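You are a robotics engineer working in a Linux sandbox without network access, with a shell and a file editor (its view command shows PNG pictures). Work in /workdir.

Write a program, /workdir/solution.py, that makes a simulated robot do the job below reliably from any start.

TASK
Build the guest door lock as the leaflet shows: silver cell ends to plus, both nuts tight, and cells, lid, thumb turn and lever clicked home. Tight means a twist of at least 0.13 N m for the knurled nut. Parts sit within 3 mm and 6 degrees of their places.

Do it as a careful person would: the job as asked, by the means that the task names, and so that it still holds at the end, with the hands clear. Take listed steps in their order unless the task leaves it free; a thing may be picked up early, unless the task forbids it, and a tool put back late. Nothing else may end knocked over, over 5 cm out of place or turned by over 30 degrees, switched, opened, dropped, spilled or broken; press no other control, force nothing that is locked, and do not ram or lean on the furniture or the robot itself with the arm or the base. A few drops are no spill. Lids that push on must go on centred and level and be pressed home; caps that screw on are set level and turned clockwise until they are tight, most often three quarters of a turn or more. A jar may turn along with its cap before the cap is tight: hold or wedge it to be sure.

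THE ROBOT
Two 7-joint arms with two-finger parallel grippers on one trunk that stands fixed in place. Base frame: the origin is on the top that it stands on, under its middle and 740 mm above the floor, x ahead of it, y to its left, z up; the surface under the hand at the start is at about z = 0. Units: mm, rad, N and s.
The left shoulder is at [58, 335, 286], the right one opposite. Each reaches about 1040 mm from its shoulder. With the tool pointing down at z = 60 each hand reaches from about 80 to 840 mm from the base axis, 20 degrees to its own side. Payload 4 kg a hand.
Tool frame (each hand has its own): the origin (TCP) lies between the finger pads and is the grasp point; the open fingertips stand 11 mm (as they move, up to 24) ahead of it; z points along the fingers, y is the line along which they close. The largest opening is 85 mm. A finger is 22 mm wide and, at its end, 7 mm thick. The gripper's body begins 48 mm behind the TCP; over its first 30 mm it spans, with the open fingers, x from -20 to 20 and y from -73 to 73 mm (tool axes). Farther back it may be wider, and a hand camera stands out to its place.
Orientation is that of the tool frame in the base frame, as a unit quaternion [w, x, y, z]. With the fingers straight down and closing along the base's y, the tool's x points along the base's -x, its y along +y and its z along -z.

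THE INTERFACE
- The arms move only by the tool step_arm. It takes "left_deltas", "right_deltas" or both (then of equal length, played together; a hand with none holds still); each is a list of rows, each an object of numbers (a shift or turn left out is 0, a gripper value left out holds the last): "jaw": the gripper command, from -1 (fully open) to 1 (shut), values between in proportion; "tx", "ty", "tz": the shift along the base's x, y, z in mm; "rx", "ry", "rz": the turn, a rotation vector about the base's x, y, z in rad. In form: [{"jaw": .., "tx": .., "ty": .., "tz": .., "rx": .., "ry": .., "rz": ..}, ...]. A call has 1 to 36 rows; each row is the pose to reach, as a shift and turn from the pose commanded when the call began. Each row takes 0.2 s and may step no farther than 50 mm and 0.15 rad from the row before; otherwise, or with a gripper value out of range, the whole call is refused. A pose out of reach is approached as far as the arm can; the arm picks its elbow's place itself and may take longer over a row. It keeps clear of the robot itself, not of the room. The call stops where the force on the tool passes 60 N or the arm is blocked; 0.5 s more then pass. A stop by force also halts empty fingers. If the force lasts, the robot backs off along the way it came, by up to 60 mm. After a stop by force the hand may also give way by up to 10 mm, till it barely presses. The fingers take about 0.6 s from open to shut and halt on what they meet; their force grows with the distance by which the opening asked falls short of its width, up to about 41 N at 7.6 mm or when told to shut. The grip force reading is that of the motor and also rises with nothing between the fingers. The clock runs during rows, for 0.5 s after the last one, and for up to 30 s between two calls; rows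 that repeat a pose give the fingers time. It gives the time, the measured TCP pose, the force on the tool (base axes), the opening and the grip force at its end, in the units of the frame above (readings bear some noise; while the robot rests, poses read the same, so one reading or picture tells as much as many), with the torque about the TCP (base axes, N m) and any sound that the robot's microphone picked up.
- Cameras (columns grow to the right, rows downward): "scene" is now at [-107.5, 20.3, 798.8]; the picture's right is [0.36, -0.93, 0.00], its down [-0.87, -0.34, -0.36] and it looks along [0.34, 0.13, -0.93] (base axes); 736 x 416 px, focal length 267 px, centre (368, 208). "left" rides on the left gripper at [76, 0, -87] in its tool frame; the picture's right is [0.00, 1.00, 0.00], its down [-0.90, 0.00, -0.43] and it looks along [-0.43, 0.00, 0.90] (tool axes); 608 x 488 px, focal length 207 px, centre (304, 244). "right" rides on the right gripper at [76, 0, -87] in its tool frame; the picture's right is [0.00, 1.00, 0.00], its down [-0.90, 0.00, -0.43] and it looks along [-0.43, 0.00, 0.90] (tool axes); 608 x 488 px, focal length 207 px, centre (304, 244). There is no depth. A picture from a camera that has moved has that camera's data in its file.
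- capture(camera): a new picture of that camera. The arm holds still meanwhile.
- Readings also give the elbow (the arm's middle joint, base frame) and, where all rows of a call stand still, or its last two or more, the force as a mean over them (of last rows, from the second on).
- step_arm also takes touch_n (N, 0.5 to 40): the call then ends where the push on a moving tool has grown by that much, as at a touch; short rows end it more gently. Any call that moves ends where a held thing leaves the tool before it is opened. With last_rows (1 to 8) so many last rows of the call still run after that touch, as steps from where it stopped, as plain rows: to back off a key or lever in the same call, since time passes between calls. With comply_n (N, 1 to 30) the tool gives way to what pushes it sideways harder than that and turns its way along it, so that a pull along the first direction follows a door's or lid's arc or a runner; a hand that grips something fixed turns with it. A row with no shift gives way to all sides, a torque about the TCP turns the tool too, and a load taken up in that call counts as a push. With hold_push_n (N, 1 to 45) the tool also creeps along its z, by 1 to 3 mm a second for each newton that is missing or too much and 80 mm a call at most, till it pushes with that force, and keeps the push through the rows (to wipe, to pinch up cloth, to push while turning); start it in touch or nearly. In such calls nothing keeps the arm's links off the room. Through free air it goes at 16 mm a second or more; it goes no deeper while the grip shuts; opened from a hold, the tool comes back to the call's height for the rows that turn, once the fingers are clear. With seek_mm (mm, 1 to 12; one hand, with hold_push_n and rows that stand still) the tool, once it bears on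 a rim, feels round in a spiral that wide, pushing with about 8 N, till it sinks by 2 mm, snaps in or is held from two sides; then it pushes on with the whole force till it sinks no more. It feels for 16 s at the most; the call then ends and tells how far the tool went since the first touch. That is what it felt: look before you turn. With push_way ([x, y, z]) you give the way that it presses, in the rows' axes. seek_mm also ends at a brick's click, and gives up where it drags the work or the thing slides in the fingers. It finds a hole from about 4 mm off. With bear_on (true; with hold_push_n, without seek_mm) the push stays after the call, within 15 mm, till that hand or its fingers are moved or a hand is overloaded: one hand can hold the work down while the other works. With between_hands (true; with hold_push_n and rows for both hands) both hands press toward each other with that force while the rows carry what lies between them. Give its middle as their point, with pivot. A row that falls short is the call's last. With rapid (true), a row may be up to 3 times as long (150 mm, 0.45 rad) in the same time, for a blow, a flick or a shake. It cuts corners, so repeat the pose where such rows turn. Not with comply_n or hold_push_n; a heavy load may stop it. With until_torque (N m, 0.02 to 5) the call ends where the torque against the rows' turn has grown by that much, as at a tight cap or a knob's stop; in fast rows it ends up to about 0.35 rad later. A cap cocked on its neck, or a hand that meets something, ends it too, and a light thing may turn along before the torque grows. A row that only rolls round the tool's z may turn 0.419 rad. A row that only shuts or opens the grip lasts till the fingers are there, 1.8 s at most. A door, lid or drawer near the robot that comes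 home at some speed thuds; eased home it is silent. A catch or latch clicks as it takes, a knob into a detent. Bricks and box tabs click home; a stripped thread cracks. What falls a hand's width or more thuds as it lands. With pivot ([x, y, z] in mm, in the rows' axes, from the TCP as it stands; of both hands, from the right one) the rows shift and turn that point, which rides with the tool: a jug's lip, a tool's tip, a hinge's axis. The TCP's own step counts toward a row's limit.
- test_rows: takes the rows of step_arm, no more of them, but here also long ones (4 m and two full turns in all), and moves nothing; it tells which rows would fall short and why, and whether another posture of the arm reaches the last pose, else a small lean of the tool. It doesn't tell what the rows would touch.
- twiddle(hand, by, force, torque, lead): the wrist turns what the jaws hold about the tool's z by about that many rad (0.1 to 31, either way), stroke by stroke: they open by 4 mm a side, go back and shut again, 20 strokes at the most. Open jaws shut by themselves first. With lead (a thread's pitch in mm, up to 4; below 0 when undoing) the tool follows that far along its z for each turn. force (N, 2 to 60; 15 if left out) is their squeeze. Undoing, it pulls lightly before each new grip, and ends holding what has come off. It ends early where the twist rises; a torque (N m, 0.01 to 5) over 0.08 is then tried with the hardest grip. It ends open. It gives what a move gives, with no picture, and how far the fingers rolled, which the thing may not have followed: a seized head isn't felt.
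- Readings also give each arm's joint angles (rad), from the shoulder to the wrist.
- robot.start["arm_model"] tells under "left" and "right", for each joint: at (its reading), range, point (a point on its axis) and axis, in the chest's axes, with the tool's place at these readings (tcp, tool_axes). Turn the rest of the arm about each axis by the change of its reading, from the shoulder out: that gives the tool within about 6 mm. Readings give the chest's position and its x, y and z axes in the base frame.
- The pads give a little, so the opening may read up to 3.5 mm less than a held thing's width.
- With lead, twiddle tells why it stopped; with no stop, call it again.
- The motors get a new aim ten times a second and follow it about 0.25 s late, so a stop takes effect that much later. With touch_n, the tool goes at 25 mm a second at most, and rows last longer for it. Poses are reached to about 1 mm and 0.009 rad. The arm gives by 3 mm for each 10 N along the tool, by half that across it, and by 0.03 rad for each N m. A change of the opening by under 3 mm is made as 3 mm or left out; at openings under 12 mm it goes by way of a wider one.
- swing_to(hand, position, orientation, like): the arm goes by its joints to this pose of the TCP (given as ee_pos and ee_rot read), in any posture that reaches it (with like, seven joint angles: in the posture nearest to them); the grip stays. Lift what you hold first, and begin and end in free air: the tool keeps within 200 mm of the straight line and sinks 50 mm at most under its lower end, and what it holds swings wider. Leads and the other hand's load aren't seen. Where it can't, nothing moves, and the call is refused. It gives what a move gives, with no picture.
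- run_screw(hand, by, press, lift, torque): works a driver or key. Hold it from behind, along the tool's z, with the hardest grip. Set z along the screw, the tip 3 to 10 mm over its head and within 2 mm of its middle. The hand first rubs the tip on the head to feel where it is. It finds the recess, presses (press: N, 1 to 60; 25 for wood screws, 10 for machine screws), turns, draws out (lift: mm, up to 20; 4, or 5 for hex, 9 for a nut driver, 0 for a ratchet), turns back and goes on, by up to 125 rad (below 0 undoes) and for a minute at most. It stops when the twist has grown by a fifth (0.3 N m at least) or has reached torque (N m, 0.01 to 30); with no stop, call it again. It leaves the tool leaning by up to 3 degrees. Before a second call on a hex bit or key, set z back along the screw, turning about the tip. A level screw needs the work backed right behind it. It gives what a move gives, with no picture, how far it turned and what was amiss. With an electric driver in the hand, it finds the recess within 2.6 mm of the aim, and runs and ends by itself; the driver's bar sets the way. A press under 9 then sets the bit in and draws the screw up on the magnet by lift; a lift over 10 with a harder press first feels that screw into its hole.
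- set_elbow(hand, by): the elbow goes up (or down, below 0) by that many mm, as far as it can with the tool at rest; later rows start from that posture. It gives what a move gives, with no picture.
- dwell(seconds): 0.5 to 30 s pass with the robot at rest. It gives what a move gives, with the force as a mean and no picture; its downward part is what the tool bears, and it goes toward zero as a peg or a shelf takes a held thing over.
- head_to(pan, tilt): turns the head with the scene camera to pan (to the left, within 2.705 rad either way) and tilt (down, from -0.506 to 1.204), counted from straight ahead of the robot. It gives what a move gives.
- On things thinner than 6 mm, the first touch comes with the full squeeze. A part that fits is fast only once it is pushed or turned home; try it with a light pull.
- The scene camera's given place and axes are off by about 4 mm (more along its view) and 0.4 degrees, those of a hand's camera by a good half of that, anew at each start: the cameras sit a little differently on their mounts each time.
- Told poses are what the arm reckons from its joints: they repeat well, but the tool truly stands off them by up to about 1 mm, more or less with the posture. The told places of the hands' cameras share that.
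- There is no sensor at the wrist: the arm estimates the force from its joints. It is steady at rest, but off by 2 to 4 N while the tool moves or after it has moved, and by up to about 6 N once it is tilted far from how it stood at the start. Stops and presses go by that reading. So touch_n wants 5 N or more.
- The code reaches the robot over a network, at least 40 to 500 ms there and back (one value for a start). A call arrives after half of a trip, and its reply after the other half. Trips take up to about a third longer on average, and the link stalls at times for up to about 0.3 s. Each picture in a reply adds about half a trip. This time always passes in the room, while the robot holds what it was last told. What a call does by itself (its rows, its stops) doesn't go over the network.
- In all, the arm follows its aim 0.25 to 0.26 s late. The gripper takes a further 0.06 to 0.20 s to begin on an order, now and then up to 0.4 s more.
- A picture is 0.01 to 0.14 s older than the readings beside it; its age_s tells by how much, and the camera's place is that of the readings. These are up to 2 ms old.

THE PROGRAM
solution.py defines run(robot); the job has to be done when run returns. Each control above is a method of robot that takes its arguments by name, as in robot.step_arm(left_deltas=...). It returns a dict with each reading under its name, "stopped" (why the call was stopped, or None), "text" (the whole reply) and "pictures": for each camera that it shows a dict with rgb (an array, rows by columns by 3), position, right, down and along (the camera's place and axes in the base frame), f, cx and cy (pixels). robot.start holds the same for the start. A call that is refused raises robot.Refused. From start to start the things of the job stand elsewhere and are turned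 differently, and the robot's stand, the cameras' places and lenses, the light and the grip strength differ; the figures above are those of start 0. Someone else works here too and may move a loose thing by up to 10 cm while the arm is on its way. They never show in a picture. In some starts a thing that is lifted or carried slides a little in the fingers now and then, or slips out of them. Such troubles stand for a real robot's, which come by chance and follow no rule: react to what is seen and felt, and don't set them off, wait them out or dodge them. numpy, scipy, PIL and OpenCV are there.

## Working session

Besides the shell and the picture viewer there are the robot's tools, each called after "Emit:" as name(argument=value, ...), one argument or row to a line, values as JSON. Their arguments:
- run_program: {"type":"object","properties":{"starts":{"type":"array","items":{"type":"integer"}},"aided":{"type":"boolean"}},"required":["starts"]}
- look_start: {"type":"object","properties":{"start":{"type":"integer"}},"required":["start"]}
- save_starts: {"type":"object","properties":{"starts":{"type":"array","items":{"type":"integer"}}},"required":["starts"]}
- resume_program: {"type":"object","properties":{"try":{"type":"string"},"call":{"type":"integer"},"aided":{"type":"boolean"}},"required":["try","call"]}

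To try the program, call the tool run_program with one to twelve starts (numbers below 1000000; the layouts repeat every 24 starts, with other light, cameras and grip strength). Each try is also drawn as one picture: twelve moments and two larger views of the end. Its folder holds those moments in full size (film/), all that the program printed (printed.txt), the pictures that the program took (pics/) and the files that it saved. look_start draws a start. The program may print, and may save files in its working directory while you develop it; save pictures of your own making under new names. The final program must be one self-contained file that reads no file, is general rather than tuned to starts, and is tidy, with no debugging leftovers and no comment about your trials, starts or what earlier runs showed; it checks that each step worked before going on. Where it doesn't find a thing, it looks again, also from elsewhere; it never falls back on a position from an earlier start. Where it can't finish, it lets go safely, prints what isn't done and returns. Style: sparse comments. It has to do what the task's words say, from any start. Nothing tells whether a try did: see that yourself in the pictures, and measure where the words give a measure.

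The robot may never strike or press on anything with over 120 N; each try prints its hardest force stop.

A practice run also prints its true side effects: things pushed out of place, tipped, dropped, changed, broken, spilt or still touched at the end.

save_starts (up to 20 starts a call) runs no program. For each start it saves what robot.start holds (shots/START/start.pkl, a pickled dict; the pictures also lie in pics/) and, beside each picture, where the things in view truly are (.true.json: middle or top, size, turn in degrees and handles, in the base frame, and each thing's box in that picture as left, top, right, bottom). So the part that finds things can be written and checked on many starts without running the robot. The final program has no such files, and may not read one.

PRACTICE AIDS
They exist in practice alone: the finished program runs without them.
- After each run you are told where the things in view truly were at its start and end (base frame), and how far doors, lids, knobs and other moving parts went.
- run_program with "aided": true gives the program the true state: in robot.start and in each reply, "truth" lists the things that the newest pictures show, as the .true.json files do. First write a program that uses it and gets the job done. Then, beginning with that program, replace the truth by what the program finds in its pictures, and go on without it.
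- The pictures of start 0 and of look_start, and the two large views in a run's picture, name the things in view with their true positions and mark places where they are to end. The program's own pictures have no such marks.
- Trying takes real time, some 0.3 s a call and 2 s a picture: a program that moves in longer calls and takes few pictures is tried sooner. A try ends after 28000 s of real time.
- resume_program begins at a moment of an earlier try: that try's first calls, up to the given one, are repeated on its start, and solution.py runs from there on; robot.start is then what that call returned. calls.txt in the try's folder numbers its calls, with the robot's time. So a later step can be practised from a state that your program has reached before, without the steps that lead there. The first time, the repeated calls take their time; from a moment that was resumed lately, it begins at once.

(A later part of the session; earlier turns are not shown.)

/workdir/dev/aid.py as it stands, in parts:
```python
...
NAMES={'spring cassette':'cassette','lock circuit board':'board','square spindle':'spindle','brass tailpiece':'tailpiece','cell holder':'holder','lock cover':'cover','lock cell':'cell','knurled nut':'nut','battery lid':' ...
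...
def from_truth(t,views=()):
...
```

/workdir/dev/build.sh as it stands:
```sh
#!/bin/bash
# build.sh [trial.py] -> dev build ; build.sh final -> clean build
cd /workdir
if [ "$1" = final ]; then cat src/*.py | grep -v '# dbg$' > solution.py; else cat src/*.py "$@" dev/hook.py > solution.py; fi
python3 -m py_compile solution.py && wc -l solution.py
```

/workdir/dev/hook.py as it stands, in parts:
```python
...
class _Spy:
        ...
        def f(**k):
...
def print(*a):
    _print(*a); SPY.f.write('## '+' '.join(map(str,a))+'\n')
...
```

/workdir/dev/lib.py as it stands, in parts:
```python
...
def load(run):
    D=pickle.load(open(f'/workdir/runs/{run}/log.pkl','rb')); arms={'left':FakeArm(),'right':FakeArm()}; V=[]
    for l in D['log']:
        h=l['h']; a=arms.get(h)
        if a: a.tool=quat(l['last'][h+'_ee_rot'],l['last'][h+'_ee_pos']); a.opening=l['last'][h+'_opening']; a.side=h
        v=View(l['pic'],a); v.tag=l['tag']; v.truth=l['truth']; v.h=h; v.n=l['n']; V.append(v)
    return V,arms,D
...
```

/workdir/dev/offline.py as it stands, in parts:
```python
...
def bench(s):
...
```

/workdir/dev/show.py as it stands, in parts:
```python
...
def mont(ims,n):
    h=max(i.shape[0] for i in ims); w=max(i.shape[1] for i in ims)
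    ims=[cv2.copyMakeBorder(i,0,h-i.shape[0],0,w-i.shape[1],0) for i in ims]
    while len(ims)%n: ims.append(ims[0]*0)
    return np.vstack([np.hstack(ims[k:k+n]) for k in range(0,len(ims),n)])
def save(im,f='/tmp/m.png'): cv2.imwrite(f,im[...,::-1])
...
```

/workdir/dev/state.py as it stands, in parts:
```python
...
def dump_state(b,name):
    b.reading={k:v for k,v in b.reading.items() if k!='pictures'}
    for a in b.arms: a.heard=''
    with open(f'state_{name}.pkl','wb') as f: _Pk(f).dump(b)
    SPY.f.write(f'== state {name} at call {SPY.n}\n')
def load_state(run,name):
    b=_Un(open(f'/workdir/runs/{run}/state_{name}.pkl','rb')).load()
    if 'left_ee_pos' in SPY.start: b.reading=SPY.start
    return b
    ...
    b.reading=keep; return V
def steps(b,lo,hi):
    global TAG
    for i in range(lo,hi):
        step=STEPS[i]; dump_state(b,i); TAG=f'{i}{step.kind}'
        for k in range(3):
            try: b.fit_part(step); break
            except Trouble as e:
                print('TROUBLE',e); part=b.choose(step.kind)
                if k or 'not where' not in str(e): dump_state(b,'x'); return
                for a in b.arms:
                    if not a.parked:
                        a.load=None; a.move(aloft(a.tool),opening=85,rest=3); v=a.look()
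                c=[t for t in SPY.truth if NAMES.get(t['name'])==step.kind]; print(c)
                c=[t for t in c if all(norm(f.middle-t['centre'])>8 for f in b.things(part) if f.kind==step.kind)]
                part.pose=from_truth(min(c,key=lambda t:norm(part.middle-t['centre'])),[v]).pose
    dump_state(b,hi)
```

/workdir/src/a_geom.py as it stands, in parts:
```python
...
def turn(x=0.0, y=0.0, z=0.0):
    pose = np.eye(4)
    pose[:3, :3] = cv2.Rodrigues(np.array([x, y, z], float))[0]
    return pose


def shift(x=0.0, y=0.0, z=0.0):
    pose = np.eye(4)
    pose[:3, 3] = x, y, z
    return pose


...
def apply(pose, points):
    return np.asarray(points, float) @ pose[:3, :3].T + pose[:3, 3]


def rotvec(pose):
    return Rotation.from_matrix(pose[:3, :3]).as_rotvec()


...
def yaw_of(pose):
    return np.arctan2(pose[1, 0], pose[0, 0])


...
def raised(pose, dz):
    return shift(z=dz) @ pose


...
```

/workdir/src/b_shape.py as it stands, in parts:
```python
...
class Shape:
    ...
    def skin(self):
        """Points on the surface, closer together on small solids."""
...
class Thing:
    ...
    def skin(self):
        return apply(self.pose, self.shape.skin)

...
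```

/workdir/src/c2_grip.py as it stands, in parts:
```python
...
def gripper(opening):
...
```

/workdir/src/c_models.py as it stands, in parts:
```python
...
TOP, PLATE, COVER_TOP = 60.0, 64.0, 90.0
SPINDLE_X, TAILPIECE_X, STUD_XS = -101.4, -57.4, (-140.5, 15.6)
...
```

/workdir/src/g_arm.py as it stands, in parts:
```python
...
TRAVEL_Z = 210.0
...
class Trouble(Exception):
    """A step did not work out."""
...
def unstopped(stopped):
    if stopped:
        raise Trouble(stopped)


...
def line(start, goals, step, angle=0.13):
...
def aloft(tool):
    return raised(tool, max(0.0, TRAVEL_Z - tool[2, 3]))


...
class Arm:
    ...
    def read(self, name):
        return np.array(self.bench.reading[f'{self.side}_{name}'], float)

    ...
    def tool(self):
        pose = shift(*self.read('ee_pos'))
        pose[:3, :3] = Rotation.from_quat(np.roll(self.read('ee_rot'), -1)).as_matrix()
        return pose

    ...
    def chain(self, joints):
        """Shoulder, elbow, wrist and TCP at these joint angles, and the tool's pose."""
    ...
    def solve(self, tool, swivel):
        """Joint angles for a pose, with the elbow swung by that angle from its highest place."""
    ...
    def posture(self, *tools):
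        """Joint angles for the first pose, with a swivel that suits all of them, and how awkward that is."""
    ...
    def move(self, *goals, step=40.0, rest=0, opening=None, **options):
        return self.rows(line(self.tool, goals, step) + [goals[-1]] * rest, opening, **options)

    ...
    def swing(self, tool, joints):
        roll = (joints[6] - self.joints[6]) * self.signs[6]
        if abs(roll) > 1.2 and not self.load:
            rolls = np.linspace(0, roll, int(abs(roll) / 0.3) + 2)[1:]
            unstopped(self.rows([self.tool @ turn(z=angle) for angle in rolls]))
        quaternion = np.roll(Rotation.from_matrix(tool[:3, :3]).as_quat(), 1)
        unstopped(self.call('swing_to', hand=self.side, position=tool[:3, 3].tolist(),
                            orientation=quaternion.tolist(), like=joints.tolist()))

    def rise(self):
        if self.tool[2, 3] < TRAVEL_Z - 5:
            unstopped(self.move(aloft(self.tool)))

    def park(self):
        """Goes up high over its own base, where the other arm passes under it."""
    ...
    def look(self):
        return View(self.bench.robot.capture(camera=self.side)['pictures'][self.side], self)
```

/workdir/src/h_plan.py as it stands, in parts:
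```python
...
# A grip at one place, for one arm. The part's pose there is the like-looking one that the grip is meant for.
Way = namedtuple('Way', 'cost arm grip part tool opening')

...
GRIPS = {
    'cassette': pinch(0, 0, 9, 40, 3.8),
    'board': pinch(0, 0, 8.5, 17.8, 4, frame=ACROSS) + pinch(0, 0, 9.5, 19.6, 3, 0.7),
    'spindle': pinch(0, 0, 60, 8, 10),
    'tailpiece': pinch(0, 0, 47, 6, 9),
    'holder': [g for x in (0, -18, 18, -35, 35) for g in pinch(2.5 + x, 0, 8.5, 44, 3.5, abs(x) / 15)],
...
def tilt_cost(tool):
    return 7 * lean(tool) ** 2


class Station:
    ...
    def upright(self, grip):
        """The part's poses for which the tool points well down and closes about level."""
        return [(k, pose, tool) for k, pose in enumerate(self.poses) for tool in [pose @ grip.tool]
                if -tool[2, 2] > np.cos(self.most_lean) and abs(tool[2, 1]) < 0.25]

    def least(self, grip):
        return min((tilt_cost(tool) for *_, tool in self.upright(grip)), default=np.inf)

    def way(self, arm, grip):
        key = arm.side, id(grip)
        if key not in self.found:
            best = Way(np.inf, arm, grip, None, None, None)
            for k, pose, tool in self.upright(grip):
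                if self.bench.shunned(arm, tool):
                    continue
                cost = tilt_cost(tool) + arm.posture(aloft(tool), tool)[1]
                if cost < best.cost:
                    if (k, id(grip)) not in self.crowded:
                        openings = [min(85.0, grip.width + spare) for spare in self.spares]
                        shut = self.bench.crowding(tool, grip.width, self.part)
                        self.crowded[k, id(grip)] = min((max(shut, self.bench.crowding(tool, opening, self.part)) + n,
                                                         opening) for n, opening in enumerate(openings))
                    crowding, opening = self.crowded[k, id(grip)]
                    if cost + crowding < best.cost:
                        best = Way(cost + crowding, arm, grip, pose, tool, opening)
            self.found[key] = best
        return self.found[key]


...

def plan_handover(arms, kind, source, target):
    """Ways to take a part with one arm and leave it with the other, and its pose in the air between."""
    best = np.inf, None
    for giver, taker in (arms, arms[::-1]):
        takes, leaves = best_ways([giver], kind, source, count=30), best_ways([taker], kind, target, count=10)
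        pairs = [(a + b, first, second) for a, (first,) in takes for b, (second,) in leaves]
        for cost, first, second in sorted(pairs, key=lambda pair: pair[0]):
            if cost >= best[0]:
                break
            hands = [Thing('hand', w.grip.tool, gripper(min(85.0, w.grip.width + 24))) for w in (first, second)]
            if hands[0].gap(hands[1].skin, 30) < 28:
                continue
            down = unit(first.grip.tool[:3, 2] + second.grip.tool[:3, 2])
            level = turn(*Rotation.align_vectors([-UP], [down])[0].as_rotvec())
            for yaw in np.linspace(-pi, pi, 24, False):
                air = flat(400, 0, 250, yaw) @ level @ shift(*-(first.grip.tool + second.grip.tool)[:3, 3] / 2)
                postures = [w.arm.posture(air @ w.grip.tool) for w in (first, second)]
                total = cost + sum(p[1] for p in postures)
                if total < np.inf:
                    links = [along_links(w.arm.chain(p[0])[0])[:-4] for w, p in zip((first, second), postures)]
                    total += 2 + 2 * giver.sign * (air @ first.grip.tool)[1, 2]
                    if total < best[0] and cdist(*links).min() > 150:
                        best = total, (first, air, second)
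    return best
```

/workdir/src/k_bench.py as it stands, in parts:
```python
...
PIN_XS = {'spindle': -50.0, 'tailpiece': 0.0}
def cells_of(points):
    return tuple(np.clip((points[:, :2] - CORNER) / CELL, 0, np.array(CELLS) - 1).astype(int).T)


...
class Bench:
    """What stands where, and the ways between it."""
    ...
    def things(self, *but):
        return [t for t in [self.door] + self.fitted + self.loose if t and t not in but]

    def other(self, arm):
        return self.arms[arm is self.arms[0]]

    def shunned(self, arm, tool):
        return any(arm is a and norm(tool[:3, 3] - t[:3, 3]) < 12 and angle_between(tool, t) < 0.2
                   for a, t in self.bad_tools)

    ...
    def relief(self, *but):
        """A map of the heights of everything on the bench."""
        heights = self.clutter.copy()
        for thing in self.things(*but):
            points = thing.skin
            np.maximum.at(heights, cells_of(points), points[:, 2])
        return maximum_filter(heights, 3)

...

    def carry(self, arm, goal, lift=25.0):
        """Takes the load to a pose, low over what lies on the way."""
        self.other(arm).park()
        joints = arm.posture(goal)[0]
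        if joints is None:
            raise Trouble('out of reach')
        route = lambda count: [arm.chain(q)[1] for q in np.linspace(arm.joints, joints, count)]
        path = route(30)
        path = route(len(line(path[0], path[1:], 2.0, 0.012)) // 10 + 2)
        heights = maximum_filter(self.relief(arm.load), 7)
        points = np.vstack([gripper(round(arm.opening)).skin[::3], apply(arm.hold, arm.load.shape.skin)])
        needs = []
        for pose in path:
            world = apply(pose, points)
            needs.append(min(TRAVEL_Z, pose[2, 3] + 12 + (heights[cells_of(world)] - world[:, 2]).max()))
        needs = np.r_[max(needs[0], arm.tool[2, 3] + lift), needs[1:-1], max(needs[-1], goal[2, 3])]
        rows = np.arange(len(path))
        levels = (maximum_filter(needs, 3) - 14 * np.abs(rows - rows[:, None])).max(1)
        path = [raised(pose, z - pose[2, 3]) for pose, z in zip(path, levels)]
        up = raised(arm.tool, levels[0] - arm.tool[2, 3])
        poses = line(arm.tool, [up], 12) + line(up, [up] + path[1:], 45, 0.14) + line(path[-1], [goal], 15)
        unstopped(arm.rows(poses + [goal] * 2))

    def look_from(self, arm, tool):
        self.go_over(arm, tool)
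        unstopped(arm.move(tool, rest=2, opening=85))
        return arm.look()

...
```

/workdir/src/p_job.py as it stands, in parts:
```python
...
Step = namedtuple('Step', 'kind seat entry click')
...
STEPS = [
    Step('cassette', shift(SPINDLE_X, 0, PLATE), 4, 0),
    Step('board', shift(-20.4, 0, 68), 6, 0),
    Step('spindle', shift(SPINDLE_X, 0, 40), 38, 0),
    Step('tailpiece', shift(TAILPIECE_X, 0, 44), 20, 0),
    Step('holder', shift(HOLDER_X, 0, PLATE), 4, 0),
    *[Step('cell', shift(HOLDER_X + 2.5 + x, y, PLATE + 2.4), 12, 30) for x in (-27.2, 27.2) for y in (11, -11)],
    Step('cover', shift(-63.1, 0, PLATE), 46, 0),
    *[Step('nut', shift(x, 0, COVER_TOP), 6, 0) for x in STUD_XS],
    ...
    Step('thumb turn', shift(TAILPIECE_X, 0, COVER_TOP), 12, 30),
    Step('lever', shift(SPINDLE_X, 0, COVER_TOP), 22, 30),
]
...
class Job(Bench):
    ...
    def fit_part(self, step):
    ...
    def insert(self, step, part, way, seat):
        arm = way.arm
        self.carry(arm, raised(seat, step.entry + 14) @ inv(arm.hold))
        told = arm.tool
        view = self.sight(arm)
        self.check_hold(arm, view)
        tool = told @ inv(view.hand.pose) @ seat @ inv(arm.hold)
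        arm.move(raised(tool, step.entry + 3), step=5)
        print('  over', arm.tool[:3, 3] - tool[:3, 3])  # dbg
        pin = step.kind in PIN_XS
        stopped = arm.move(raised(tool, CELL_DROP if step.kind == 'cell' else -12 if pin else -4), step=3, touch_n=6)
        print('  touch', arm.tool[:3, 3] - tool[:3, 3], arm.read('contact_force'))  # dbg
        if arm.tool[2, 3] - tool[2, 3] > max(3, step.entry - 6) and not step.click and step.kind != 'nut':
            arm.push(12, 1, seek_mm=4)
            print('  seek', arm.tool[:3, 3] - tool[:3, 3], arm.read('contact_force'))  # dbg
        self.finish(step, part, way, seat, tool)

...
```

```bash
cd /workdir; grep -v '^## ' runs/011_start9/trace.txt | cut -c1-230 | sed -n '1,12p;52,75p'; echo; grep -n -i -B1 -A1 'seek\|heard' runs/011_start9/trace.txt | cut -c1-420; tail -12 runs/011_start9/trace.txt | cut -c1-250; head -20 runs/011_start9/printed.txt; grep == runs/011_start9/trace.txt
```

```text
1 t6.2 swing l  p[526.3, 235.4, 648.8] F[-1.2, -0.7, 0.2] w85.2 g0.1 ey328.0 
2 t9.4 swing r  p[526.4, -235.8, 649.5] F[0.3, 2.5, 0.7] w85.2 g0.1 ey-326.1 
3 t10.8 head_ r {'pan': 0, 'tilt': 1.1} p[526.4, -235.3, 649.3] F[0.2, 2.6, 0.7] w85.2 g0.1 ey-326.1 
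4 capture scene #0
5 t16.4 step_ r  p[526.7, -235.2, 648.9] F[0.8, 0.7, 2.0] w85.2 g0.0 ey-296.0 
6 t19.9 swing r  p[292.3, -32.4, 209.4] F[-0.2, 0.4, 1.7] w85.2 g0.0 ey-243.0 
7 t21.5 step_ r  p[293.5, -31.3, 150.7] F[1.1, -0.4, 1.3] w85.2 g0.1 ey-213.3 
8 capture right #1
9 t23.0 step_ r  p[293.9, -31.3, 210.4] F[-1.3, 1.4, 1.4] w85.2 g0.1 ey-242.1 
10 t28.5 swing r  p[219.6, -551.8, 210.0] F[0.3, 2.1, 2.3] w85.2 g0.2 ey-345.9 
11 t29.9 step_ r  p[220.0, -551.7, 210.0] F[0.3, 1.8, 2.1] w85.2 g0.1 ey-349.0 
12 capture right #2
52 t116.2 step_ l  p[293.5, -31.5, 210.5] F[-1.4, -0.1, 1.2] w85.2 g0.0 ey204.9 
53 t118.2 step_ l  p[293.8, -31.9, 210.7] F[-0.7, 0.1, -0.4] w85.2 g0.0 ey272.0 
54 t122.3 swing l  p[333.4, -31.6, 210.3] F[-1.6, 1.4, -0.7] w85.2 g0.1 ey193.0 
55 t123.9 step_ l  p[333.0, -32.1, 149.8] F[-0.9, 0.5, -0.1] w85.2 g0.0 ey171.0 
56 capture left #13
57 t125.4 step_ l  p[333.0, -32.3, 210.0] F[-0.2, 0.7, -0.5] w85.2 g0.1 ey193.0 
58 t129.1 swing l  p[213.2, 270.3, 210.0] F[-1.1, 0.2, 1.1] w85.2 g0.1 ey318.0 
59 t130.5 step_ l  p[213.1, 271.3, 209.9] F[-1.4, 0.2, 1.1] w85.2 g0.1 ey317.0 
60 capture left #14
== state 0 at call 60
61 t149.9 step_ l  p[213.2, 270.8, 210.3] F[-1.8, 0.4, -1.2] w85.2 g0.0 ey185.2 
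62 t155.1 swing l  p[290.5, 101.8, 209.7] F[-1.1, 1.6, -0.4] w85.2 g0.1 ey286.9 
63 t157.1 step_ l  p[291.4, 102.4, 75.6] F[0.4, 0.5, 0.4] w54.5 g0.0 ey211.1 
64 capture left #15
65 t158.7 step_ l  p[291.8, 101.2, 39.7] F[-1.7, 0.6, 1.1] w54.5 g0.1 ey184.0 
66 t160.0 step_ l {'touch_n': 9} p[290.6, 100.8, 28.4] F[-2.0, -0.6, 0.9] w54.5 g0.0 ey173.2 
67 t161.8 step_ l  p[290.6, 100.8, 28.6] F[-1.7, -0.5, 0.9] w40.0 g40.4 ey173.2 
68 t167.0 step_ l  p[293.9, -48.9, 111.4] F[-1.4, 0.6, 1.7] w40.0 g40.2 ey146.0 
69 capture left #16
70 t168.8 step_ l  p[295.5, -49.5, 100.7] F[-2.1, -0.1, 0.4] w40.0 g40.7 ey147.0 
71 t170.5 step_ l {'touch_n': 6} p[295.0, -48.6, 96.2] F[-2.1, 0.6, 0.1] w40.0 g40.4 ey144.9 stopped in row 4 (left hand): the force on the tool changed by as much as was asked; the commanded pose now lies on the row's line, as fa
72 t172.2 step_ l {'hold_push_n': 10, 'push_way': [np.float64(-0.0), np.float64(-0.0), np.float64(-1.0)]} p[295.0, -49.0, 93.8] F[-3.5, 2.7, 9.8] w40.0 g40.8 ey142.9 
73 t174.4 step_ l  p[295.0, -49.0, 93.8] F[-2.2, 0.3, 1.2] w45.2 g0.0 ey142.0 
74 t175.8 step_ l  p[294.9, -49.1, 108.0] F[-0.8, 0.5, 0.5] w45.2 g0.0 ey152.1 

174-##   touch [ 0.15  0.37 17.47] [-1.8  0.6  0. ]
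175:124 t283.3 step_ l {'hold_push_n': 12, 'push_way': [np.float64(-0.0), np.float64(-0.0), np.float64(-1.0)], 'seek_mm': 4} p[293.6, -90.0, 107.8] F[-1.1, -0.7, 1.1] w6.0 g39.1 ey202.0 the left tool went since the first touch: [-1.1, 3.1, -0.1] | stopped in row 5 (left hand): it sank and bears again, or is held from two sides; the commanded pose is now the measured one
176:##   seek [-1.15  3.37  0.17] [-1.1 -0.7  1.1]
177-125 t285.1 step_ l {'hold_push_n': 10, 'push_way': [np.float64(-0.0), np.float64(-0.0), np.float64(-1.0)]} p[293.6, -90.1, 107.7] F[-1.4, 1.3, 8.6] w6.0 g39.1 ey202.0 
149 t333.5 swing r  p[354.3, 174.4, 210.2] F[-0.5, 0.6, 0.6] w60.0 g0.1 ey-92.2 
150 t335.5 step_ r  p[355.5, 173.4, 78.4] F[0.5, 0.4, 0.2] w28.1 g0.1 ey-61.1 
151 capture right #30
## take cell right support 0.65 [-1.13  0.17  0.01 -0.    0.    0.  ]
152 t337.1 step_ r  p[354.4, 174.9, 43.7] F[0.7, 0.7, 0.8] w28.1 g0.1 ey-47.9 
153 t338.6 step_ r {'touch_n': 9} p[355.1, 175.6, 29.0] F[1.2, 0.7, 0.4] w28.1 g0.0 ey-43.0 
##   at [ 0.27  0.63 -0.38 -0.   -0.   -0.  ] None
154 t340.2 step_ r  p[355.0, 175.4, 28.7] F[1.0, 0.5, 0.3] w13.6 g40.9 ey-43.0 
##   width 13.6 14
155 t342.9 step_ r  p[387.5, 74.4, 96.8] F[0.3, 0.0, 0.4] w0.0 g32.7 ey-124.0 stopped in row 11 (right hand): the held thing left the tool; the commanded pose is now the measured one
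## TROUBLE the cell slipped out
== state x at call 155
scene door [ 293.17 -152.  ]
door [ 294.77 -150.41    0.71] -90.0214777617391 0.8060994680004591 [-0.66 -0.24  2.36  2.99  1.84 -0.96] [-0.63 -0.62  6.93  8.02 -2.4   0.09]
found 19 ['bloc', 'boar', 'cass', 'cell', 'cell', 'cell', 'cell', 'cell', 'cove', 'hold', 'leaf', 'leve', 'leve', 'lid', 'nut', 'nut', 'spin', 'tail', 'thum']
plan cassette left 1.4 lean 0.00 54 [291.   102.    27.98]
take cassette left support 0.74 [-0.72  0.01 -0.13 -0.    0.   -0.  ]
  at [ 0.49  0.37 -0.55 -0.   -0.01 -0.  ] None
  width 40.0 40
  hand off [ 0.08  0.06  0.4   0.06 -0.4   0.45]
  in hand [-0.43 -0.    0.24 -0.09 -1.82  0.03] support 0.72
  over [ 0.66 -0.22  6.61]
  touch [0.16 0.68 2.11] [-2.1  0.6  0.1]
  push [ 0.16  0.28 -0.29] [-3.5  2.7  9.8]
  hand off [-0.34 -0.03  0.06 -0.03 -1.6  -0.13]
  seated [-1.25  0.2   2.66 -0.16  1.53  0.15] support 0.67
   [{'name': 'spring cassette', 'centre': [295.0, -48.0, 72.0], 'size': [40.0, 40.0, 14.0], 'yaw': -90.0, 'tilt': 0, 'foot_top_z': [65.0, 79.0]}]
plan board left 1.2 lean 0.00 33.6 [363.   106.    31.02]
take board left support 0.86 [ 0.21 -0.31  0.05  0.   -0.    0.  ]
  at [ 0.3  -0.31 -0.53  0.   -0.   -0.  ] None
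  width 20.0 19.6
  hand off [ 0.05  0.02 -0.24  0.63 -3.36  0.04]
== state 0 at call 60
== state 1 at call 76
== state 2 at call 92
== state 3 at call 110
== state 4 at call 129
== state 5 at call 147
== state x at call 155
```

```bash
cd /workdir/dev; ./p <<'EOF'
D=pickle.load(open('/workdir/runs/011_start9/log.pkl','rb'))
b=Bench(SimpleNamespace(start=D['start']))
for i,l in enumerate(D['log']):
    if i<15: continue
    b.reading=l['last']; a=[a for a in b.arms if a.side==l['h']][0]
    sw=min(np.linspace(-1.5,1.5,301),key=lambda s:norm(a.chain(a.solve(a.tool,s))[0][1]-a.read('elbow')))
    print(i,l['tag'],a.side,a.tool[:3,3],'yaw %.2f'%yaw_of(a.tool),'sw %.2f'%sw,a.joints,a.read('elbow'))
for t in D['log'][-1]['truth']: 
    if 'cell' in t['name']: print(t)
EOF
sed -n 76,150p ../runs/011_start9/trace.txt | grep -v '^##' | grep -v capture | cut -c1-110 | awk '{print $1,$2,$3,$4,$(NF)}' | tr '\n' ';'
```

```text
15 0cassette left [291.4 102.4  75.6] yaw -1.59 sw 0.04 [ 0.74  0.45 -0.04  2.22  0.03  0.47  0.79] [198.1 211.1 664.9]
16 0cassette left [293.9 -48.9 111.4] yaw -1.58 sw 0.04 [ 0.99  0.56 -0.04  1.79  0.04  0.8   0.53] [187.2 146.  641.9]
17 0cassette left [294.8 -49.1 130. ] yaw -1.57 sw 0.05 [ 0.96  0.52 -0.06  1.8   0.02  0.8   0.54] [183.  163.9 651.9]
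18 1board left [362.4 105.7  78.4] yaw -1.56 sw 0.02 [ 0.63  0.52 -0.01  2.06  0.01  0.57  0.92] [230.1 212.2 651.8]
19 1board left [ 294.7 -130.7  120.6] yaw -1.58 sw 0.02 [ 1.1   0.67  0.01  1.53 -0.01  0.94  0.48] [183.2  99.  615. ]
20 1board left [ 294.6 -130.3  135.3] yaw -1.58 sw 0.03 [ 1.09  0.65 -0.    1.51 -0.    0.97  0.48] [181.9 105.9 620.2]
21 2spindle left [444.2 202.9 125.2] yaw 1.54 sw 0.00 [ 0.34  0.46  0.03  1.92 -0.01  0.77 -1.84] [239.2 271.7 662.1]
22 2spindle left [294.7 -49.2 167. ] yaw 3.14 sw 0.82 [ 0.33  0.8  -1.19  1.7   0.8   1.22  1.41] [345.1 242.  583. ]
23 2spindle left [294.1 -49.  155.1] yaw -3.14 sw 0.83 [ 0.34  0.83 -1.19  1.71  0.81  1.2   1.41] [350.9 239.  575. ]
24 3tailpiece left [443.4 152.8 111.7] yaw 1.54 sw 0.01 [ 0.45  0.52  0.03  1.88 -0.02  0.75 -1.95] [249.9 245.1 651. ]
25 3tailpiece left [293.8 -93.  141. ] yaw -3.14 sw 0.89 [ 0.44  0.92 -1.18  1.6   0.88  1.25  1.35] [363.2 197.9 547. ]
26 3tailpiece left [293.  -89.7 143. ] yaw 3.14 sw 0.86 [ 0.4   0.88 -1.18  1.67  0.89  1.16  1.35] [358.1 213.1 559.1]
27 4holder right [161.6 206.   75.7] yaw 0.86 sw -0.04 [ 1.37  0.79 -0.02  1.45  0.02  0.9  -0.54] [125.9 -37.1 581. ]
28 4holder right [ 293.9 -243.5  111.4] yaw 1.57 sw -0.07 [ 0.19  0.24 -0.19  2.4   0.1   0.51  1.11] [ 158.8 -317.   694.9]
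29 4holder right [ 294.7 -243.1  130.9] yaw 1.57 sw -0.05 [ 0.21  0.18 -0.16  2.37  0.05  0.59  1.16] [ 134.1 -320.   700. ]
30 5cell right [355.5 173.4  78.4] yaw 2.02 sw -0.06 [ 1.01  0.86 -0.05  1.28  0.04  0.99  0.95] [233.1 -61.1 558.9]
{'name': 'cell holder', 'centre': [295.0, -240.0, 72.0], 'size': [118.0, 44.0, 14.0], 'yaw': -90.0, 'tilt': 0, 'foot_top_z': [65.0, 79.0]}
{'name': 'lock cell', 'centre': [355.0, 174.0, 7.0], 'size': [50.0, 14.0, 14.0], 'yaw': -64.0, 'tilt': 0, 'foot_top_z': [0.0, 14.0]}
{'name': 'lock cell', 'centre': [513.0, 364.0, 7.0], 'size': [50.0, 14.0, 14.0], 'yaw': 111.0, 'tilt': 0, 'foot_top_z': [0.0, 14.0]}
{'name': 'lock cell', 'centre': [461.0, 309.0, 7.0], 'size': [50.0, 14.0, 14.0], 'yaw': 72.0, 'tilt': 0, 'foot_top_z': [0.0, 14.0]}
{'name': 'lock cell', 'centre': [552.0, 317.0, 7.0], 'size': [50.0, 14.0, 14.0], 'yaw': 86.0, 'tilt': 0, 'foot_top_z': [0.0, 14.0]}
{'name': 'cell rest', 'centre': [340.0, 285.0, 5.0], 'size': [40.0, 132.0, 9.0], 'yaw': -90.0, 'tilt': 0, 'foot_top_z': [0.0, 9.0]}
68 t167.0 step_ l ey146.0;70 t168.8 step_ l ey147.0;71 t170.5 step_ l 4;72 t172.2 step_ l p[29;73 t174.4 step_ l ey142.0;74 t175.8 step_ l ey152.1;75 t177.1 step_ l ey163.9;== state 1 at 76;77 t179.1 step_ l ey199.9;78 t181.1 swing l ey267.1;79 t183.1 step_ l ey212.2;81 t184.7 step_ l ey194.9;82 t186.0 step_ l ey189.0;83 t187.8 step_ l ey189.0;84 t193.6 step_ l ey99.0;86 t195.4 step_ l ey92.8;87 t197.2 step_ l row;88 t199.0 step_ l p[29;89 t200.9 step_ l ey92.0;90 t202.3 step_ l ey97.1;91 t203.6 step_ l ey105.9;== state 2 at 92;93 t205.4 step_ l ey132.9;94 t208.1 step_ l ey48.1;95 t212.4 swing l ey291.0;96 t214.2 step_ l ey271.7;98 t215.5 step_ l ey268.4;99 t217.7 step_ l ey264.0;100 t219.4 step_ l ey263.8;101 t227.4 step_ l ey271.9;102 t230.8 step_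 l ey242.0;104 t232.6 step_ l ey238.9;105 t236.3 step_ l 1;106 t238.0 step_ l p[2;107 t240.0 step_ l ey228.0;108 t241.4 step_ l ey233.1;109 t243.2 step_ l ey239.0;
```

```bash
cd /workdir; python3 - <<'EOF'
p='src/g_arm.py'; s=open(p).read()
s=s.replace('''        roll = (joints[6] - self.joints[6]) * self.signs[6]
        if abs(roll) > 1.2 and not self.load:
            rolls = np.linspace(0, roll, int(abs(roll) / 0.3) + 2)[1:]
            unstopped(self.rows([self.tool @ turn(z=angle) for angle in rolls]))
''','')
s=s.replace('''    def rise(self):''','''    def roll(self, angle):
        """Turns the last joint alone; in rows, the elbow would swing out."""
        self.swing(self.tool @ turn(z=angle * self.signs[6]), self.joints + angle * np.eye(7)[6])

    def rise(self):''')
open(p,'w').write(s)

p='src/k_bench.py'; s=open(p).read()
a=s.index('    def carry('); b=s.index('    def look_from')
s=s[:a]+'''    def carry(self, arm, goal):
        """Takes the load to a pose, low over what lies on the way. It is turned half way there."""
        self.other(arm).park()
        first, last = arm.joints, arm.posture(goal)[0]
        if last is None:
            raise Trouble('out of reach')
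        route = lambda a, b, count: [arm.chain(q)[1] for q in np.linspace(a, b, count)]
        path = route(first, last, 20)
        spin = sum(rotvec(inv(a) @ b)[2] for a, b in zip(path, path[1:])) * arm.signs[6]
        before, after = (first + last) / 2, (first + last) / 2
        if abs(spin) > 0.35:
            before[6], after[6] = np.clip(before[6] + np.array([-spin, spin]) / 2, -2.9, 2.9)
        count = len(line(path[0], path[1:], 2.0, np.inf)) // 20 + 2
        path = route(first, before, count) + route(before, after, 15) + route(after, last, count)
        heights = maximum_filter(self.relief(arm.load), 7)
        points = np.vstack([gripper(round(arm.opening)).skin[::3], apply(arm.hold, arm.load.shape.skin)])
        needs = []
        for pose in path:
            world = apply(pose, points)
            needs.append(min(TRAVEL_Z, pose[2, 3] + 12 + (heights[cells_of(world)] - world[:, 2]).max()))
        needs = np.r_[max(needs[0], arm.tool[2, 3] + 20), needs[1:count], max(needs[count:-count]), needs[-count:]]
        needs[-1] = max(needs[-1], goal[2, 3])
        rows = np.arange(len(needs))
        levels = (maximum_filter(needs, 3) - 14 * np.abs(rows - rows[:, None])).max(1)
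        there, on_from = ([raised(pose, z - pose[2, 3]) for pose, z in zip(path[part], levels[part])]
                          for part in (slice(count), slice(-count, None)))
        up = raised(arm.tool, levels[0] - arm.tool[2, 3])
        poses = line(arm.tool, [up], 12) + line(up, there[1:], 45)
        if after[6] != before[6]:
            unstopped(arm.rows(poses))
            arm.roll(after[6] - before[6])
            poses = []
        poses += line(poses[-1] if poses else arm.tool, on_from[1:], 45) + line(on_from[-1], [goal], 15)
        unstopped(arm.rows(poses + [goal] * 2))

'''+s[b:]
open(p,'w').write(s)

p='src/h_plan.py'; s=open(p).read()
a=s.index('    def way('); b=s.index('def plan_handover')
s=s[:a]+'''    def ways(self, arm, grip):
        key = arm.side, id(grip)
        if key not in self.found:
            self.found[key] = []
            for k, pose, tool in self.upright(grip):
                joints, cost = arm.posture(aloft(tool), tool)
                if joints is None or self.bench.shunned(arm, tool):
                    continue
                if (k, id(grip)) not in self.crowded:
                    self.crowded[k, id(grip)] = self.room(tool, grip.width)
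                crowding, opening = self.crowded[k, id(grip)]
                if crowding < np.inf:
                    self.found[key].append(Way(cost + crowding + tilt_cost(tool), arm, grip, pose, tool, opening, joints))
        return self.found[key]

    def room(self, tool, width):
        """The opening for which the fingers have most room, after its cost."""
        crowding = lambda opening: self.bench.crowding(tool, opening, self.part)
        shut, openings = crowding(width), [min(85.0, width + spare) for spare in self.spares]
        if shut == np.inf:
            return shut, width
        return min((max(shut, crowding(opening)) + n, opening) for n, opening in enumerate(openings))


def best_ways(arms, kind, *stations, count=1, limit=np.inf):
    """The cheapest ways through all the stations with one grip, as (cost, ways)."""
    found = []
    bounds = [(grip.cost + sum(s.least(grip) for s in stations), grip) for grip in GRIPS[kind]]
    for bound, grip in sorted(bounds, key=lambda pair: pair[0]):
        if bound >= (found[count - 1][0] if len(found) >= count else limit):
            break
        for arm in arms:
            if all(station.ways(arm, grip) for station in stations):
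                for ways in itertools.product(*[station.ways(arm, grip) for station in stations]):
                    rolls = np.abs(np.diff([arm.joints[6]] + [way.joints[6] for way in ways]))
                    cost = grip.cost + 0.7 * arm.parked + sum(way.cost for way in ways) + 0.15 * rolls.sum()
                    if cost < limit:
                        found.append((cost, ways))
        found = sorted(found, key=lambda pair: pair[0])[:count]
    return found


'''+s[b:]
s=s.replace("'cost arm grip part tool opening'","'cost arm grip part tool opening joints'")
open(p,'w').write(s)
p='src/p_job.py'; s=open(p).read()
s=s.replace("shift(SPINDLE_X, 0, 40), 38","shift(SPINDLE_X, 0, 44), 34").replace("-12 if pin else -4","-4").replace("        pin = step.kind in PIN_XS\n","")
s=s.replace("Step('cover', shift(-63.1, 0, PLATE), 46, 0)","Step('cover', shift(-63.1, 0, PLATE), 50, 0)").replace("shift(SPINDLE_X, 0, COVER_TOP), 22, 30","shift(SPINDLE_X, 0, COVER_TOP), 24, 30")
open(p,'w').write(s)
p='dev/state.py'; s=open(p).read()
a=s.index('def steps')
s=s[:a]+'''def retruth(b,part):
    for a in b.arms:
        if not a.parked:
            a.load=None; a.move(aloft(a.tool),opening=85,rest=6); v=a.look()
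    c=[t for t in SPY.truth if NAMES.get(t['name'])==part.kind]; print(c)
    c=[t for t in c if all(norm(f.middle-t['centre'])>8 for f in b.things(part) if f.kind==part.kind)]
    t=min(c,key=lambda t:norm(part.middle-t['centre'])); part.pose=from_truth(t,[v]).pose
    return t['tilt']<5 or part.kind in('lever','cell')
def steps(b,lo,hi):
    global TAG
    for i in range(lo,hi):
        step=STEPS[i]; dump_state(b,i); TAG=f'{i}{step.kind}'
        for k in range(3):
            try: b.fit_part(step); break
            except Trouble as e:
                print('TROUBLE',e)
                if k==2 or not isinstance(e,Lost) or not retruth(b,e.part): dump_state(b,'x'); return
    dump_state(b,hi)
'''
open(p,'w').write(s)
EOF
cat > dev/t1.py <<'EOF'

def run(robot):
    b=load_state('011_start9','x')
    b.loose=[t for t in b.loose if t.kind!='cell' or abs(t.pose[1,3]-285)>5]
    b.fitted[2].pose=raised(b.fitted[2].pose,4)
    retruth(b,b.choose('cell'))
    steps(b,5,15)
EOF
dev/build.sh dev/aid.py dev/state.py dev/t1.py; cd dev; python3 /tmp/s2.py 9 4
```

```text
1272 solution.py
9 cass:l1.7/0 boar:l1.5/0 spin:l0.2/0 tail:r0.2/0 hold:r2.3/0 cell:r1.1/0 cell:l3.3/0 cell:l1.7/0 cell:l3.2/0 cove:r1.5/0 nut:? nut:? lid:l1.9/15 thum:r1.0/0 leve:(11) 4s
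4 cass:r1.7/0 boar:r3.7/0 spin:l0.3/0 tail:l0.3/0 hold:r2.7/0 cell:l1.3/0 cell:l2.8/0 cell:l3.5/15 cell:? cove:l3.5/14 nut:r1.1/0 nut:(11) lid:l2.6/15 thum:r1.2/0 leve:(11) 5s
```

Emit:
resume_program(
  try="011_start9",
  call=155,
  aided=true,
)

```text
start 9: the program ran to its end; ended at 682 s after 128 calls; force stops 0; side effects: none; picture: runs/012_start9/film.png
truly, at the start (base frame, mm): spring cassette middle [291.0, 102.0, 7.0], turned -91.0 degrees; lock circuit board middle [363.0, 106.0, 7.0], turned -89.0 degrees; square spindle middle [445.0, 203.0, 41.0], turned -92.0 degrees; brass tailpiece middle [443.0, 153.0, 34.0], turned -92.0 degrees; cell holder middle [163.0, 208.0, 7.0], turned -131.0 degrees; lock cover middle [299.0, -449.0, 13.0], turned 8.0 degrees; lock cell middle [355.0, 174.0, 7.0], turned -64.0 degrees; lock cell middle [513.0, 364.0, 7.0], turned 111.0 degrees; lock cell middle [461.0, 309.0, 7.0], turned 72.0 degrees; lock cell middle [552.0, 317.0, 7.0], turned 86.0 degrees; battery lid middle [111.0, -173.0, 13.0], turned -89.0 degrees; thumb turn middle [479.0, -654.0, 11.0], turned 41.0 degrees; door lever middle [424.0, -103.0, 11.0], turned -115.0 degrees; spindle block middle [443.0, 153.0, 13.0], turned -92.0 degrees; cell rest middle [340.0, 285.0, 5.0], turned -90.0 degrees; leaflet middle [669.0, -24.0, 133.0], turned -98.0 degrees
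truly, at the end (base frame, mm): spring cassette middle [295.0, -48.0, 72.0], turned -90.0 degrees; lock circuit board middle [295.0, -130.0, 76.0], turned -90.0 degrees; square spindle middle [295.0, -48.0, 80.0], turned 0.0 degrees; brass tailpiece middle [295.0, -92.0, 73.0], turned 0.0 degrees; cell holder middle [295.0, -240.0, 72.0], turned -90.0 degrees; lock cover middle [295.0, -87.0, 74.0], turned -90.0 degrees; lock cell middle [307.0, -216.0, 76.0], turned -90.0 degrees; lock cell middle [284.0, -216.0, 76.0], turned -90.0 degrees; lock cell middle [307.0, -271.0, 76.0], turned -91.0 degrees; lock cell middle [284.0, -271.0, 76.0], turned -90.0 degrees; knurled nut middle [45.0, -422.0, 7.0], turned 45.0 degrees; knurled nut middle [295.0, -10.0, 97.0], turned 77.0 degrees; battery lid middle [111.0, -173.0, 13.0], turned -89.0 degrees; thumb turn middle [479.0, -654.0, 11.0], turned 41.0 degrees; door lever middle [424.0, -103.0, 11.0], turned -115.0 degrees; spindle block middle [442.0, 153.0, 13.0], turned -92.0 degrees
.46]
  seated [ 0.05  0.76  2.35 -0.15 -2.36 -1.12] support 0.80
   [{'name': 'lock cell', 'centre': [307.0, -270.0, 76.0], 'size': [50.0, 14.0, 14.0], 'yaw': -91.0, 'tilt': 1, 'foot_top_z': [69.0, 83.0]}]
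plan cell left 2.9 lean 0.00 28 [552.   317.    28.61]
take cell left support 0.67 [-1.35 -0.05 -0.05  0.   -0.   -0.  ]
  at [ 0.46  0.22 -0.74 -0.    0.   -0.  ] None
  width 13.6 14
  hand off [ 0.22 -0.02  0.32  0.89 -1.71  0.54]
  in hand [ 0.04  0.07 -0.4  -0.   -0.7  -0.34] support 0.77
  over [-0.16 -0.09 14.92]
  touch [0.14 0.61 8.12] [-1.  -0.2  2.3]
  hand off [ 0.28  0.06  0.13  1.23 -2.03  2.66]
  on cell [0.94 0.01 5.19] [-0.8 -0.4  0.3]
  click [ 0.54 -1.09  0.09] [-5.4 10.3 30.4]
  hand off [ 0.17  0.26  0.4   0.73 -1.69  1.68]
  seated [-0.12  0.07  1.12 -0.01 -1.34 -0.9 ] support 0.76
   [{'name': 'lock cell', 'centre': [307.0, -271.0, 76.0], 'size': [50.0, 14.0, 14.0], 'yaw': -91.0, 'tilt': 0, 'foot_top_z': [69.0, 83.0]}, {'name': 'lock cell', 'centre': [284.0, -271.0, 76.0], 'size': [50.0, 14.0, 14.0], 'yaw': -90.0, 'tilt': 1, 'foot_top_z': [69.0, 83.0]}]
plan cover right 2.0 lean 0.00 70 [ 299.   -449.     25.86]
take cover right support 0.85 [-0.41 -0.36  0.21  0.   -0.    0.  ]
  at [ 0.75  0.19  0.37 -0.    0.    0.  ] None
  width 56.0 56
  hand off [ 0.01 -0.06  0.03  0.03 -0.42  0.99]
  in hand [-0.24 -0.04  0.15 -0.08 -0.   -0.07] support 0.70
  over [ 0.53 -0.17 53.52]
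  touch [ 0.13  0.23 -3.78] [1.4 2.5 5.2]
  push [ 0.43  0.43 -3.78] [2.1 1.8 8.1]
  hand off [ 0.01  0.2   0.2  -0.2  -0.71 -0.52]
  seated [ 0.23  0.26 -3.61 -0.42 -0.06 -0.06] support 0.77
   [{'name': 'lock cover', 'centre': [295.0, -87.0, 74.0], 'size': [183.0, 56.0, 26.0], 'yaw': -90.0, 'tilt': 0, 'foot_top_z': [61.0, 87.0]}]
plan nut right 1.2 lean 0.00 32 [ 250.   -534.     27.05]
take nut right support 0.57 [-0.74 -0.07 -0.02 -0.    0.    0.  ]
  at [-0.36  0.15  0.33 -0.01 -0.    0.  ] None
  width 17.2 18
  hand off [ 0.42  0.38 -0.05  0.01 -0.54  0.82]
  in hand [-0.14  0.08 -0.12 -0.02  0.33  0.03] support 0.52
  over [ 0.3  -0.13  9.14]
  touch [-0.5  -0.23  1.14] [0.8 1.8 0.8]
  push [-0.5  -0.23  1.14] [-0.7 -2.3 10.1]
  twiddle [-0.1  -0.53 -0.06] [0.7 1.3 1.2]
  hand off [ 0.16 -0.7   0.32 -0.98 -1.06  1.92]
  seated [ 0.72  0.59 -1.86  0.08  0.19  0.  ] support 0.73
   [{'name': 'knurled nut', 'centre': [295.0, -10.0, 97.0], 'size': [18.0, 18.0, 14.0], 'yaw': 77.0, 'tilt': 0, 'foot_top_z': [90.0, 104.0]}]
TROUBLE no plan
real 280 s, cpu 7 s
```

```bash
cd /workdir; grep -i 'heard\|twid' runs/012_start9/trace.txt | sed 's/np.float64//g' | cut -c1-520; grep -n 'on cell\|click \|touch \|seated' runs/012_start9/printed.txt | head -16; grep == runs/012_start9/trace.txt; cd dev; ./p <<'EOF'
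V,arms,D=load('012_start9')
print([(i,v.tag) for i,v in enumerate(V)])
save(mont([u8(V[i])[100:400,130:480] for i in (3,4,15,16,18,19,21,22)],4))
EOF
```

```text
20 t374.4 step_ r {'hold_push_n': 30, 'push_way': [(-0.0), (-0.0), (-1.0)]} p[306.9, -214.6, 105.8] F[-1.5, -0.6, 29.1] w0.0 g30.1 ey-292.9 heard: snap
43 t434.1 step_ l {'hold_push_n': 30, 'push_way': [(-0.0), (-0.0), (-1.0)]} p[284.0, -219.2, 105.7] F[-5.7, 9.2, 28.9] w0.0 g30.5 ey34.0 heard: snap
65 t482.7 step_ l {'hold_push_n': 30, 'push_way': [(-0.0), (-0.0), (-1.0)]} p[307.1, -272.0, 106.2] F[-6.7, 8.5, 29.1] w0.0 g30.9 ey9.1 heard: snap
87 t534.0 step_ l {'hold_push_n': 30, 'push_way': [(-0.0), (-0.0), (-1.0)]} p[284.3, -271.5, 105.6] F[-5.4, 10.3, 30.4] w0.0 g30.6 ey6.9 heard: snap
124 t678.0 twidd r {'by': 25, 'force': 20, 'torque': 0.2, 'lead': 0.8} p[295.1, -10.2, 117.0] F[0.7, 1.3, 1.2] w25.6 g0.0 ey-44.0 fingers rolled: 14.486 | strokes: 6
##   twiddle [-0.1  -0.53 -0.06] [0.7 1.3 1.2]
9:  touch [-0.    0.43  8.39] [0.3 1.1 1.9]
11:  on cell [0.2  0.73 4.79] [0.7 1.5 1.9]
12:  click [1.1  0.53 0.29] [-1.5 -0.6 29.1]
14:  seated [-1.21 -0.07  1.16  0.01  0.19  0.58] support 0.83
23:  touch [-0.11 -0.47  7.77] [-2.  -1.  -0.7]
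25:  on cell [-0.51 -0.77  5.39] [-1.4  0.1 -0.9]
26:  click [ 0.29 -1.87  0.19] [-5.7  9.2 28.9]
28:  seated [-0.27  0.17  1.41 -0.03 -0.79 -0.5 ] support 0.73
37:  touch [0.56 1.06 7.72] [ 0.8  0.7 -0.9]
39:  on cell [ 0.46 -0.04  5.2 ] [-2.2 -1.  -1.4]
40:  click [ 1.36 -1.44  0.7 ] [-6.7  8.5 29.1]
42:  seated [ 0.05  0.76  2.35 -0.15 -2.36 -1.12] support 0.80
51:  touch [0.14 0.61 8.12] [-1.  -0.2  2.3]
53:  on cell [0.94 0.01 5.19] [-0.8 -0.4  0.3]
54:  click [ 0.54 -1.09  0.09] [-5.4 10.3 30.4]
56:  seated [-0.12  0.07  1.12 -0.01 -1.34 -0.9 ] support 0.76
== state 5 at call 2
== state 6 at call 23
== state 7 at call 46
== state 8 at call 68
== state 9 at call 90
== state 10 at call 109
== state 11 at call 128
== state x at call 128
[(0, None), (1, '5cell'), (2, '5cell'), (3, '5cell'), (4, '5cell'), (5, '6cell'), (6, '6cell'), (7, '6cell'), (8, '6cell'), (9, '7cell'), (10, '7cell'), (11, '7cell'), (12, '7cell'), (13, '8cell'), (14, '8cell'), (15, '8cell'), (16, '8cell'), (17, '9cover'), (18, '9cover'), (19, '9cover'), (20, '10nut'), (21, '10nut'), (22, '10nut')]
```

View /tmp/m.png

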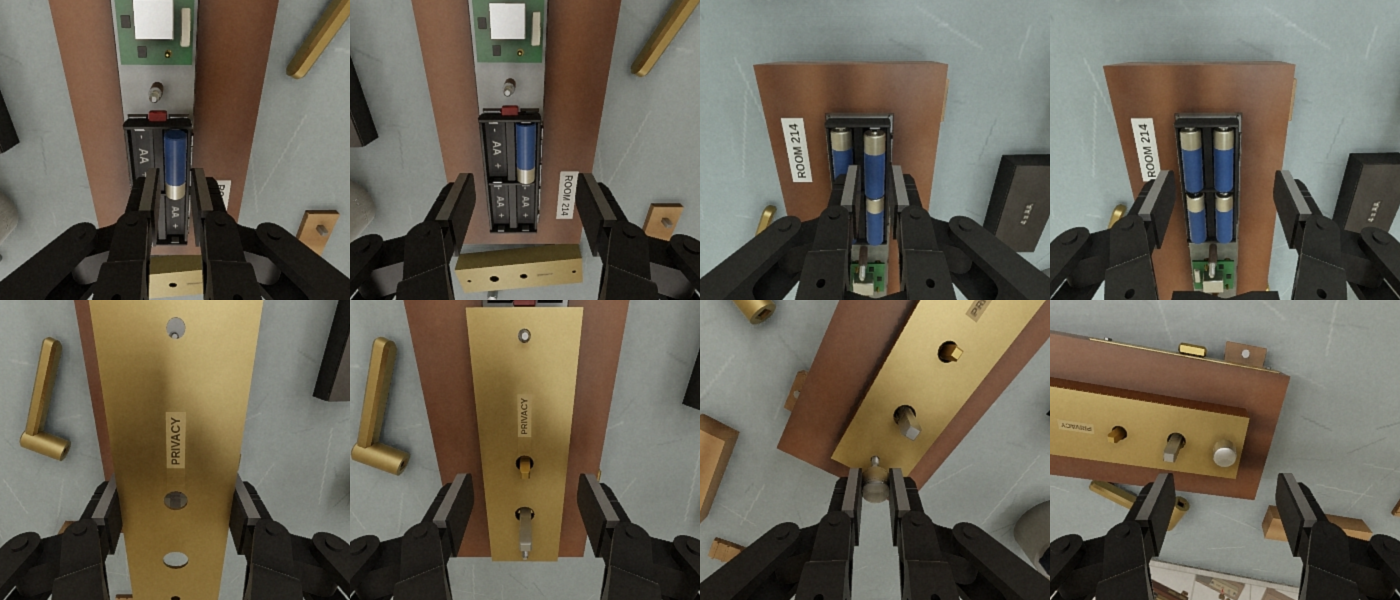

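```bash
cd /workdir; grep -v '^##' runs/012_start9/trace.txt | sed 's/np.float64//g' | cut -c1-200 | tail -23; cat runs/012_start9/calls.txt | tail -8
```

```text
109 capture right #19
== state 10 at call 109
110 t582.7 step_ r  p[294.2, -87.6, 209.9] F[0.5, 2.1, 0.0] w61.2 g0.0 ey-272.0 
111 t588.0 swing r  p[249.5, -533.8, 210.1] F[1.1, 0.2, 0.8] w61.2 g0.2 ey-349.1 
112 t590.0 step_ r  p[250.5, -534.3, 78.5] F[0.8, 0.1, 1.5] w32.5 g0.0 ey-435.0 
113 capture right #20
114 t591.6 step_ r  p[250.7, -533.4, 42.9] F[0.3, 0.9, 1.8] w32.5 g0.2 ey-469.1 
115 t593.1 step_ r {'touch_n': 9} p[251.0, -533.5, 26.7] F[0.0, 1.7, 1.8] w32.5 g0.1 ey-487.0 
116 t594.9 step_ r  p[250.7, -534.3, 26.5] F[-0.3, 1.7, 2.2] w17.2 g41.1 ey-490.0 
117 t599.5 step_ r  p[403.6, -301.8, 87.8] F[0.2, -0.1, 0.2] w17.2 g40.7 ey-301.0 
118 t605.7 swing r  p[403.3, -301.6, 88.2] F[1.3, 0.2, -0.3] w17.2 g40.8 ey-303.9 
119 t610.7 step_ r  p[295.2, -10.7, 136.6] F[1.1, 1.4, 2.4] w17.2 g40.8 ey-180.0 
120 capture right #21
121 t612.5 step_ r  p[295.5, -9.8, 126.2] F[1.5, 1.6, 1.0] w17.2 g41.1 ey-173.2 
122 t614.4 step_ r {'touch_n': 6} p[294.7, -9.9, 118.2] F[0.8, 1.8, 0.8] w16.8 g41.0 ey-169.2 stopped in row 5 (right hand): the force on the tool changed by as much as was asked; the commanded pose n
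123 t616.1 step_ r {'hold_push_n': 10, 'push_way': [(-0.0), (-0.0), (-1.0)]} p[294.7, -9.9, 118.2] F[-0.7, -2.3, 10.1] w16.8 g40.8 ey-168.0 
124 t678.0 twidd r {'by': 25, 'force': 20, 'torque': 0.2, 'lead': 0.8} p[295.1, -10.2, 117.0] F[0.7, 1.3, 1.2] w25.6 g0.0 ey-44.0 fingers rolled: 14.486 | strokes: 6
125 t679.3 step_ r  p[295.1, -10.2, 117.0] F[0.7, 1.2, 1.2] w22.8 g0.1 ey-44.0 
126 t680.6 step_ r  p[294.3, -10.9, 134.7] F[1.5, 0.4, 1.1] w22.8 g0.0 ey-45.9 
127 t682.0 step_ r  p[294.8, -10.1, 156.6] F[0.3, 0.2, 1.6] w59.6 g0.0 ey-46.1 
128 capture right #22
== state 11 at call 128
== state x at call 128
276 612.5 s step_arm
277 614.4 s step_arm
278 616.1 s step_arm
279 678.0 s twiddle
280 679.3 s step_arm
281 680.6 s step_arm
282 682.0 s step_arm
283 682.2 s capture
```

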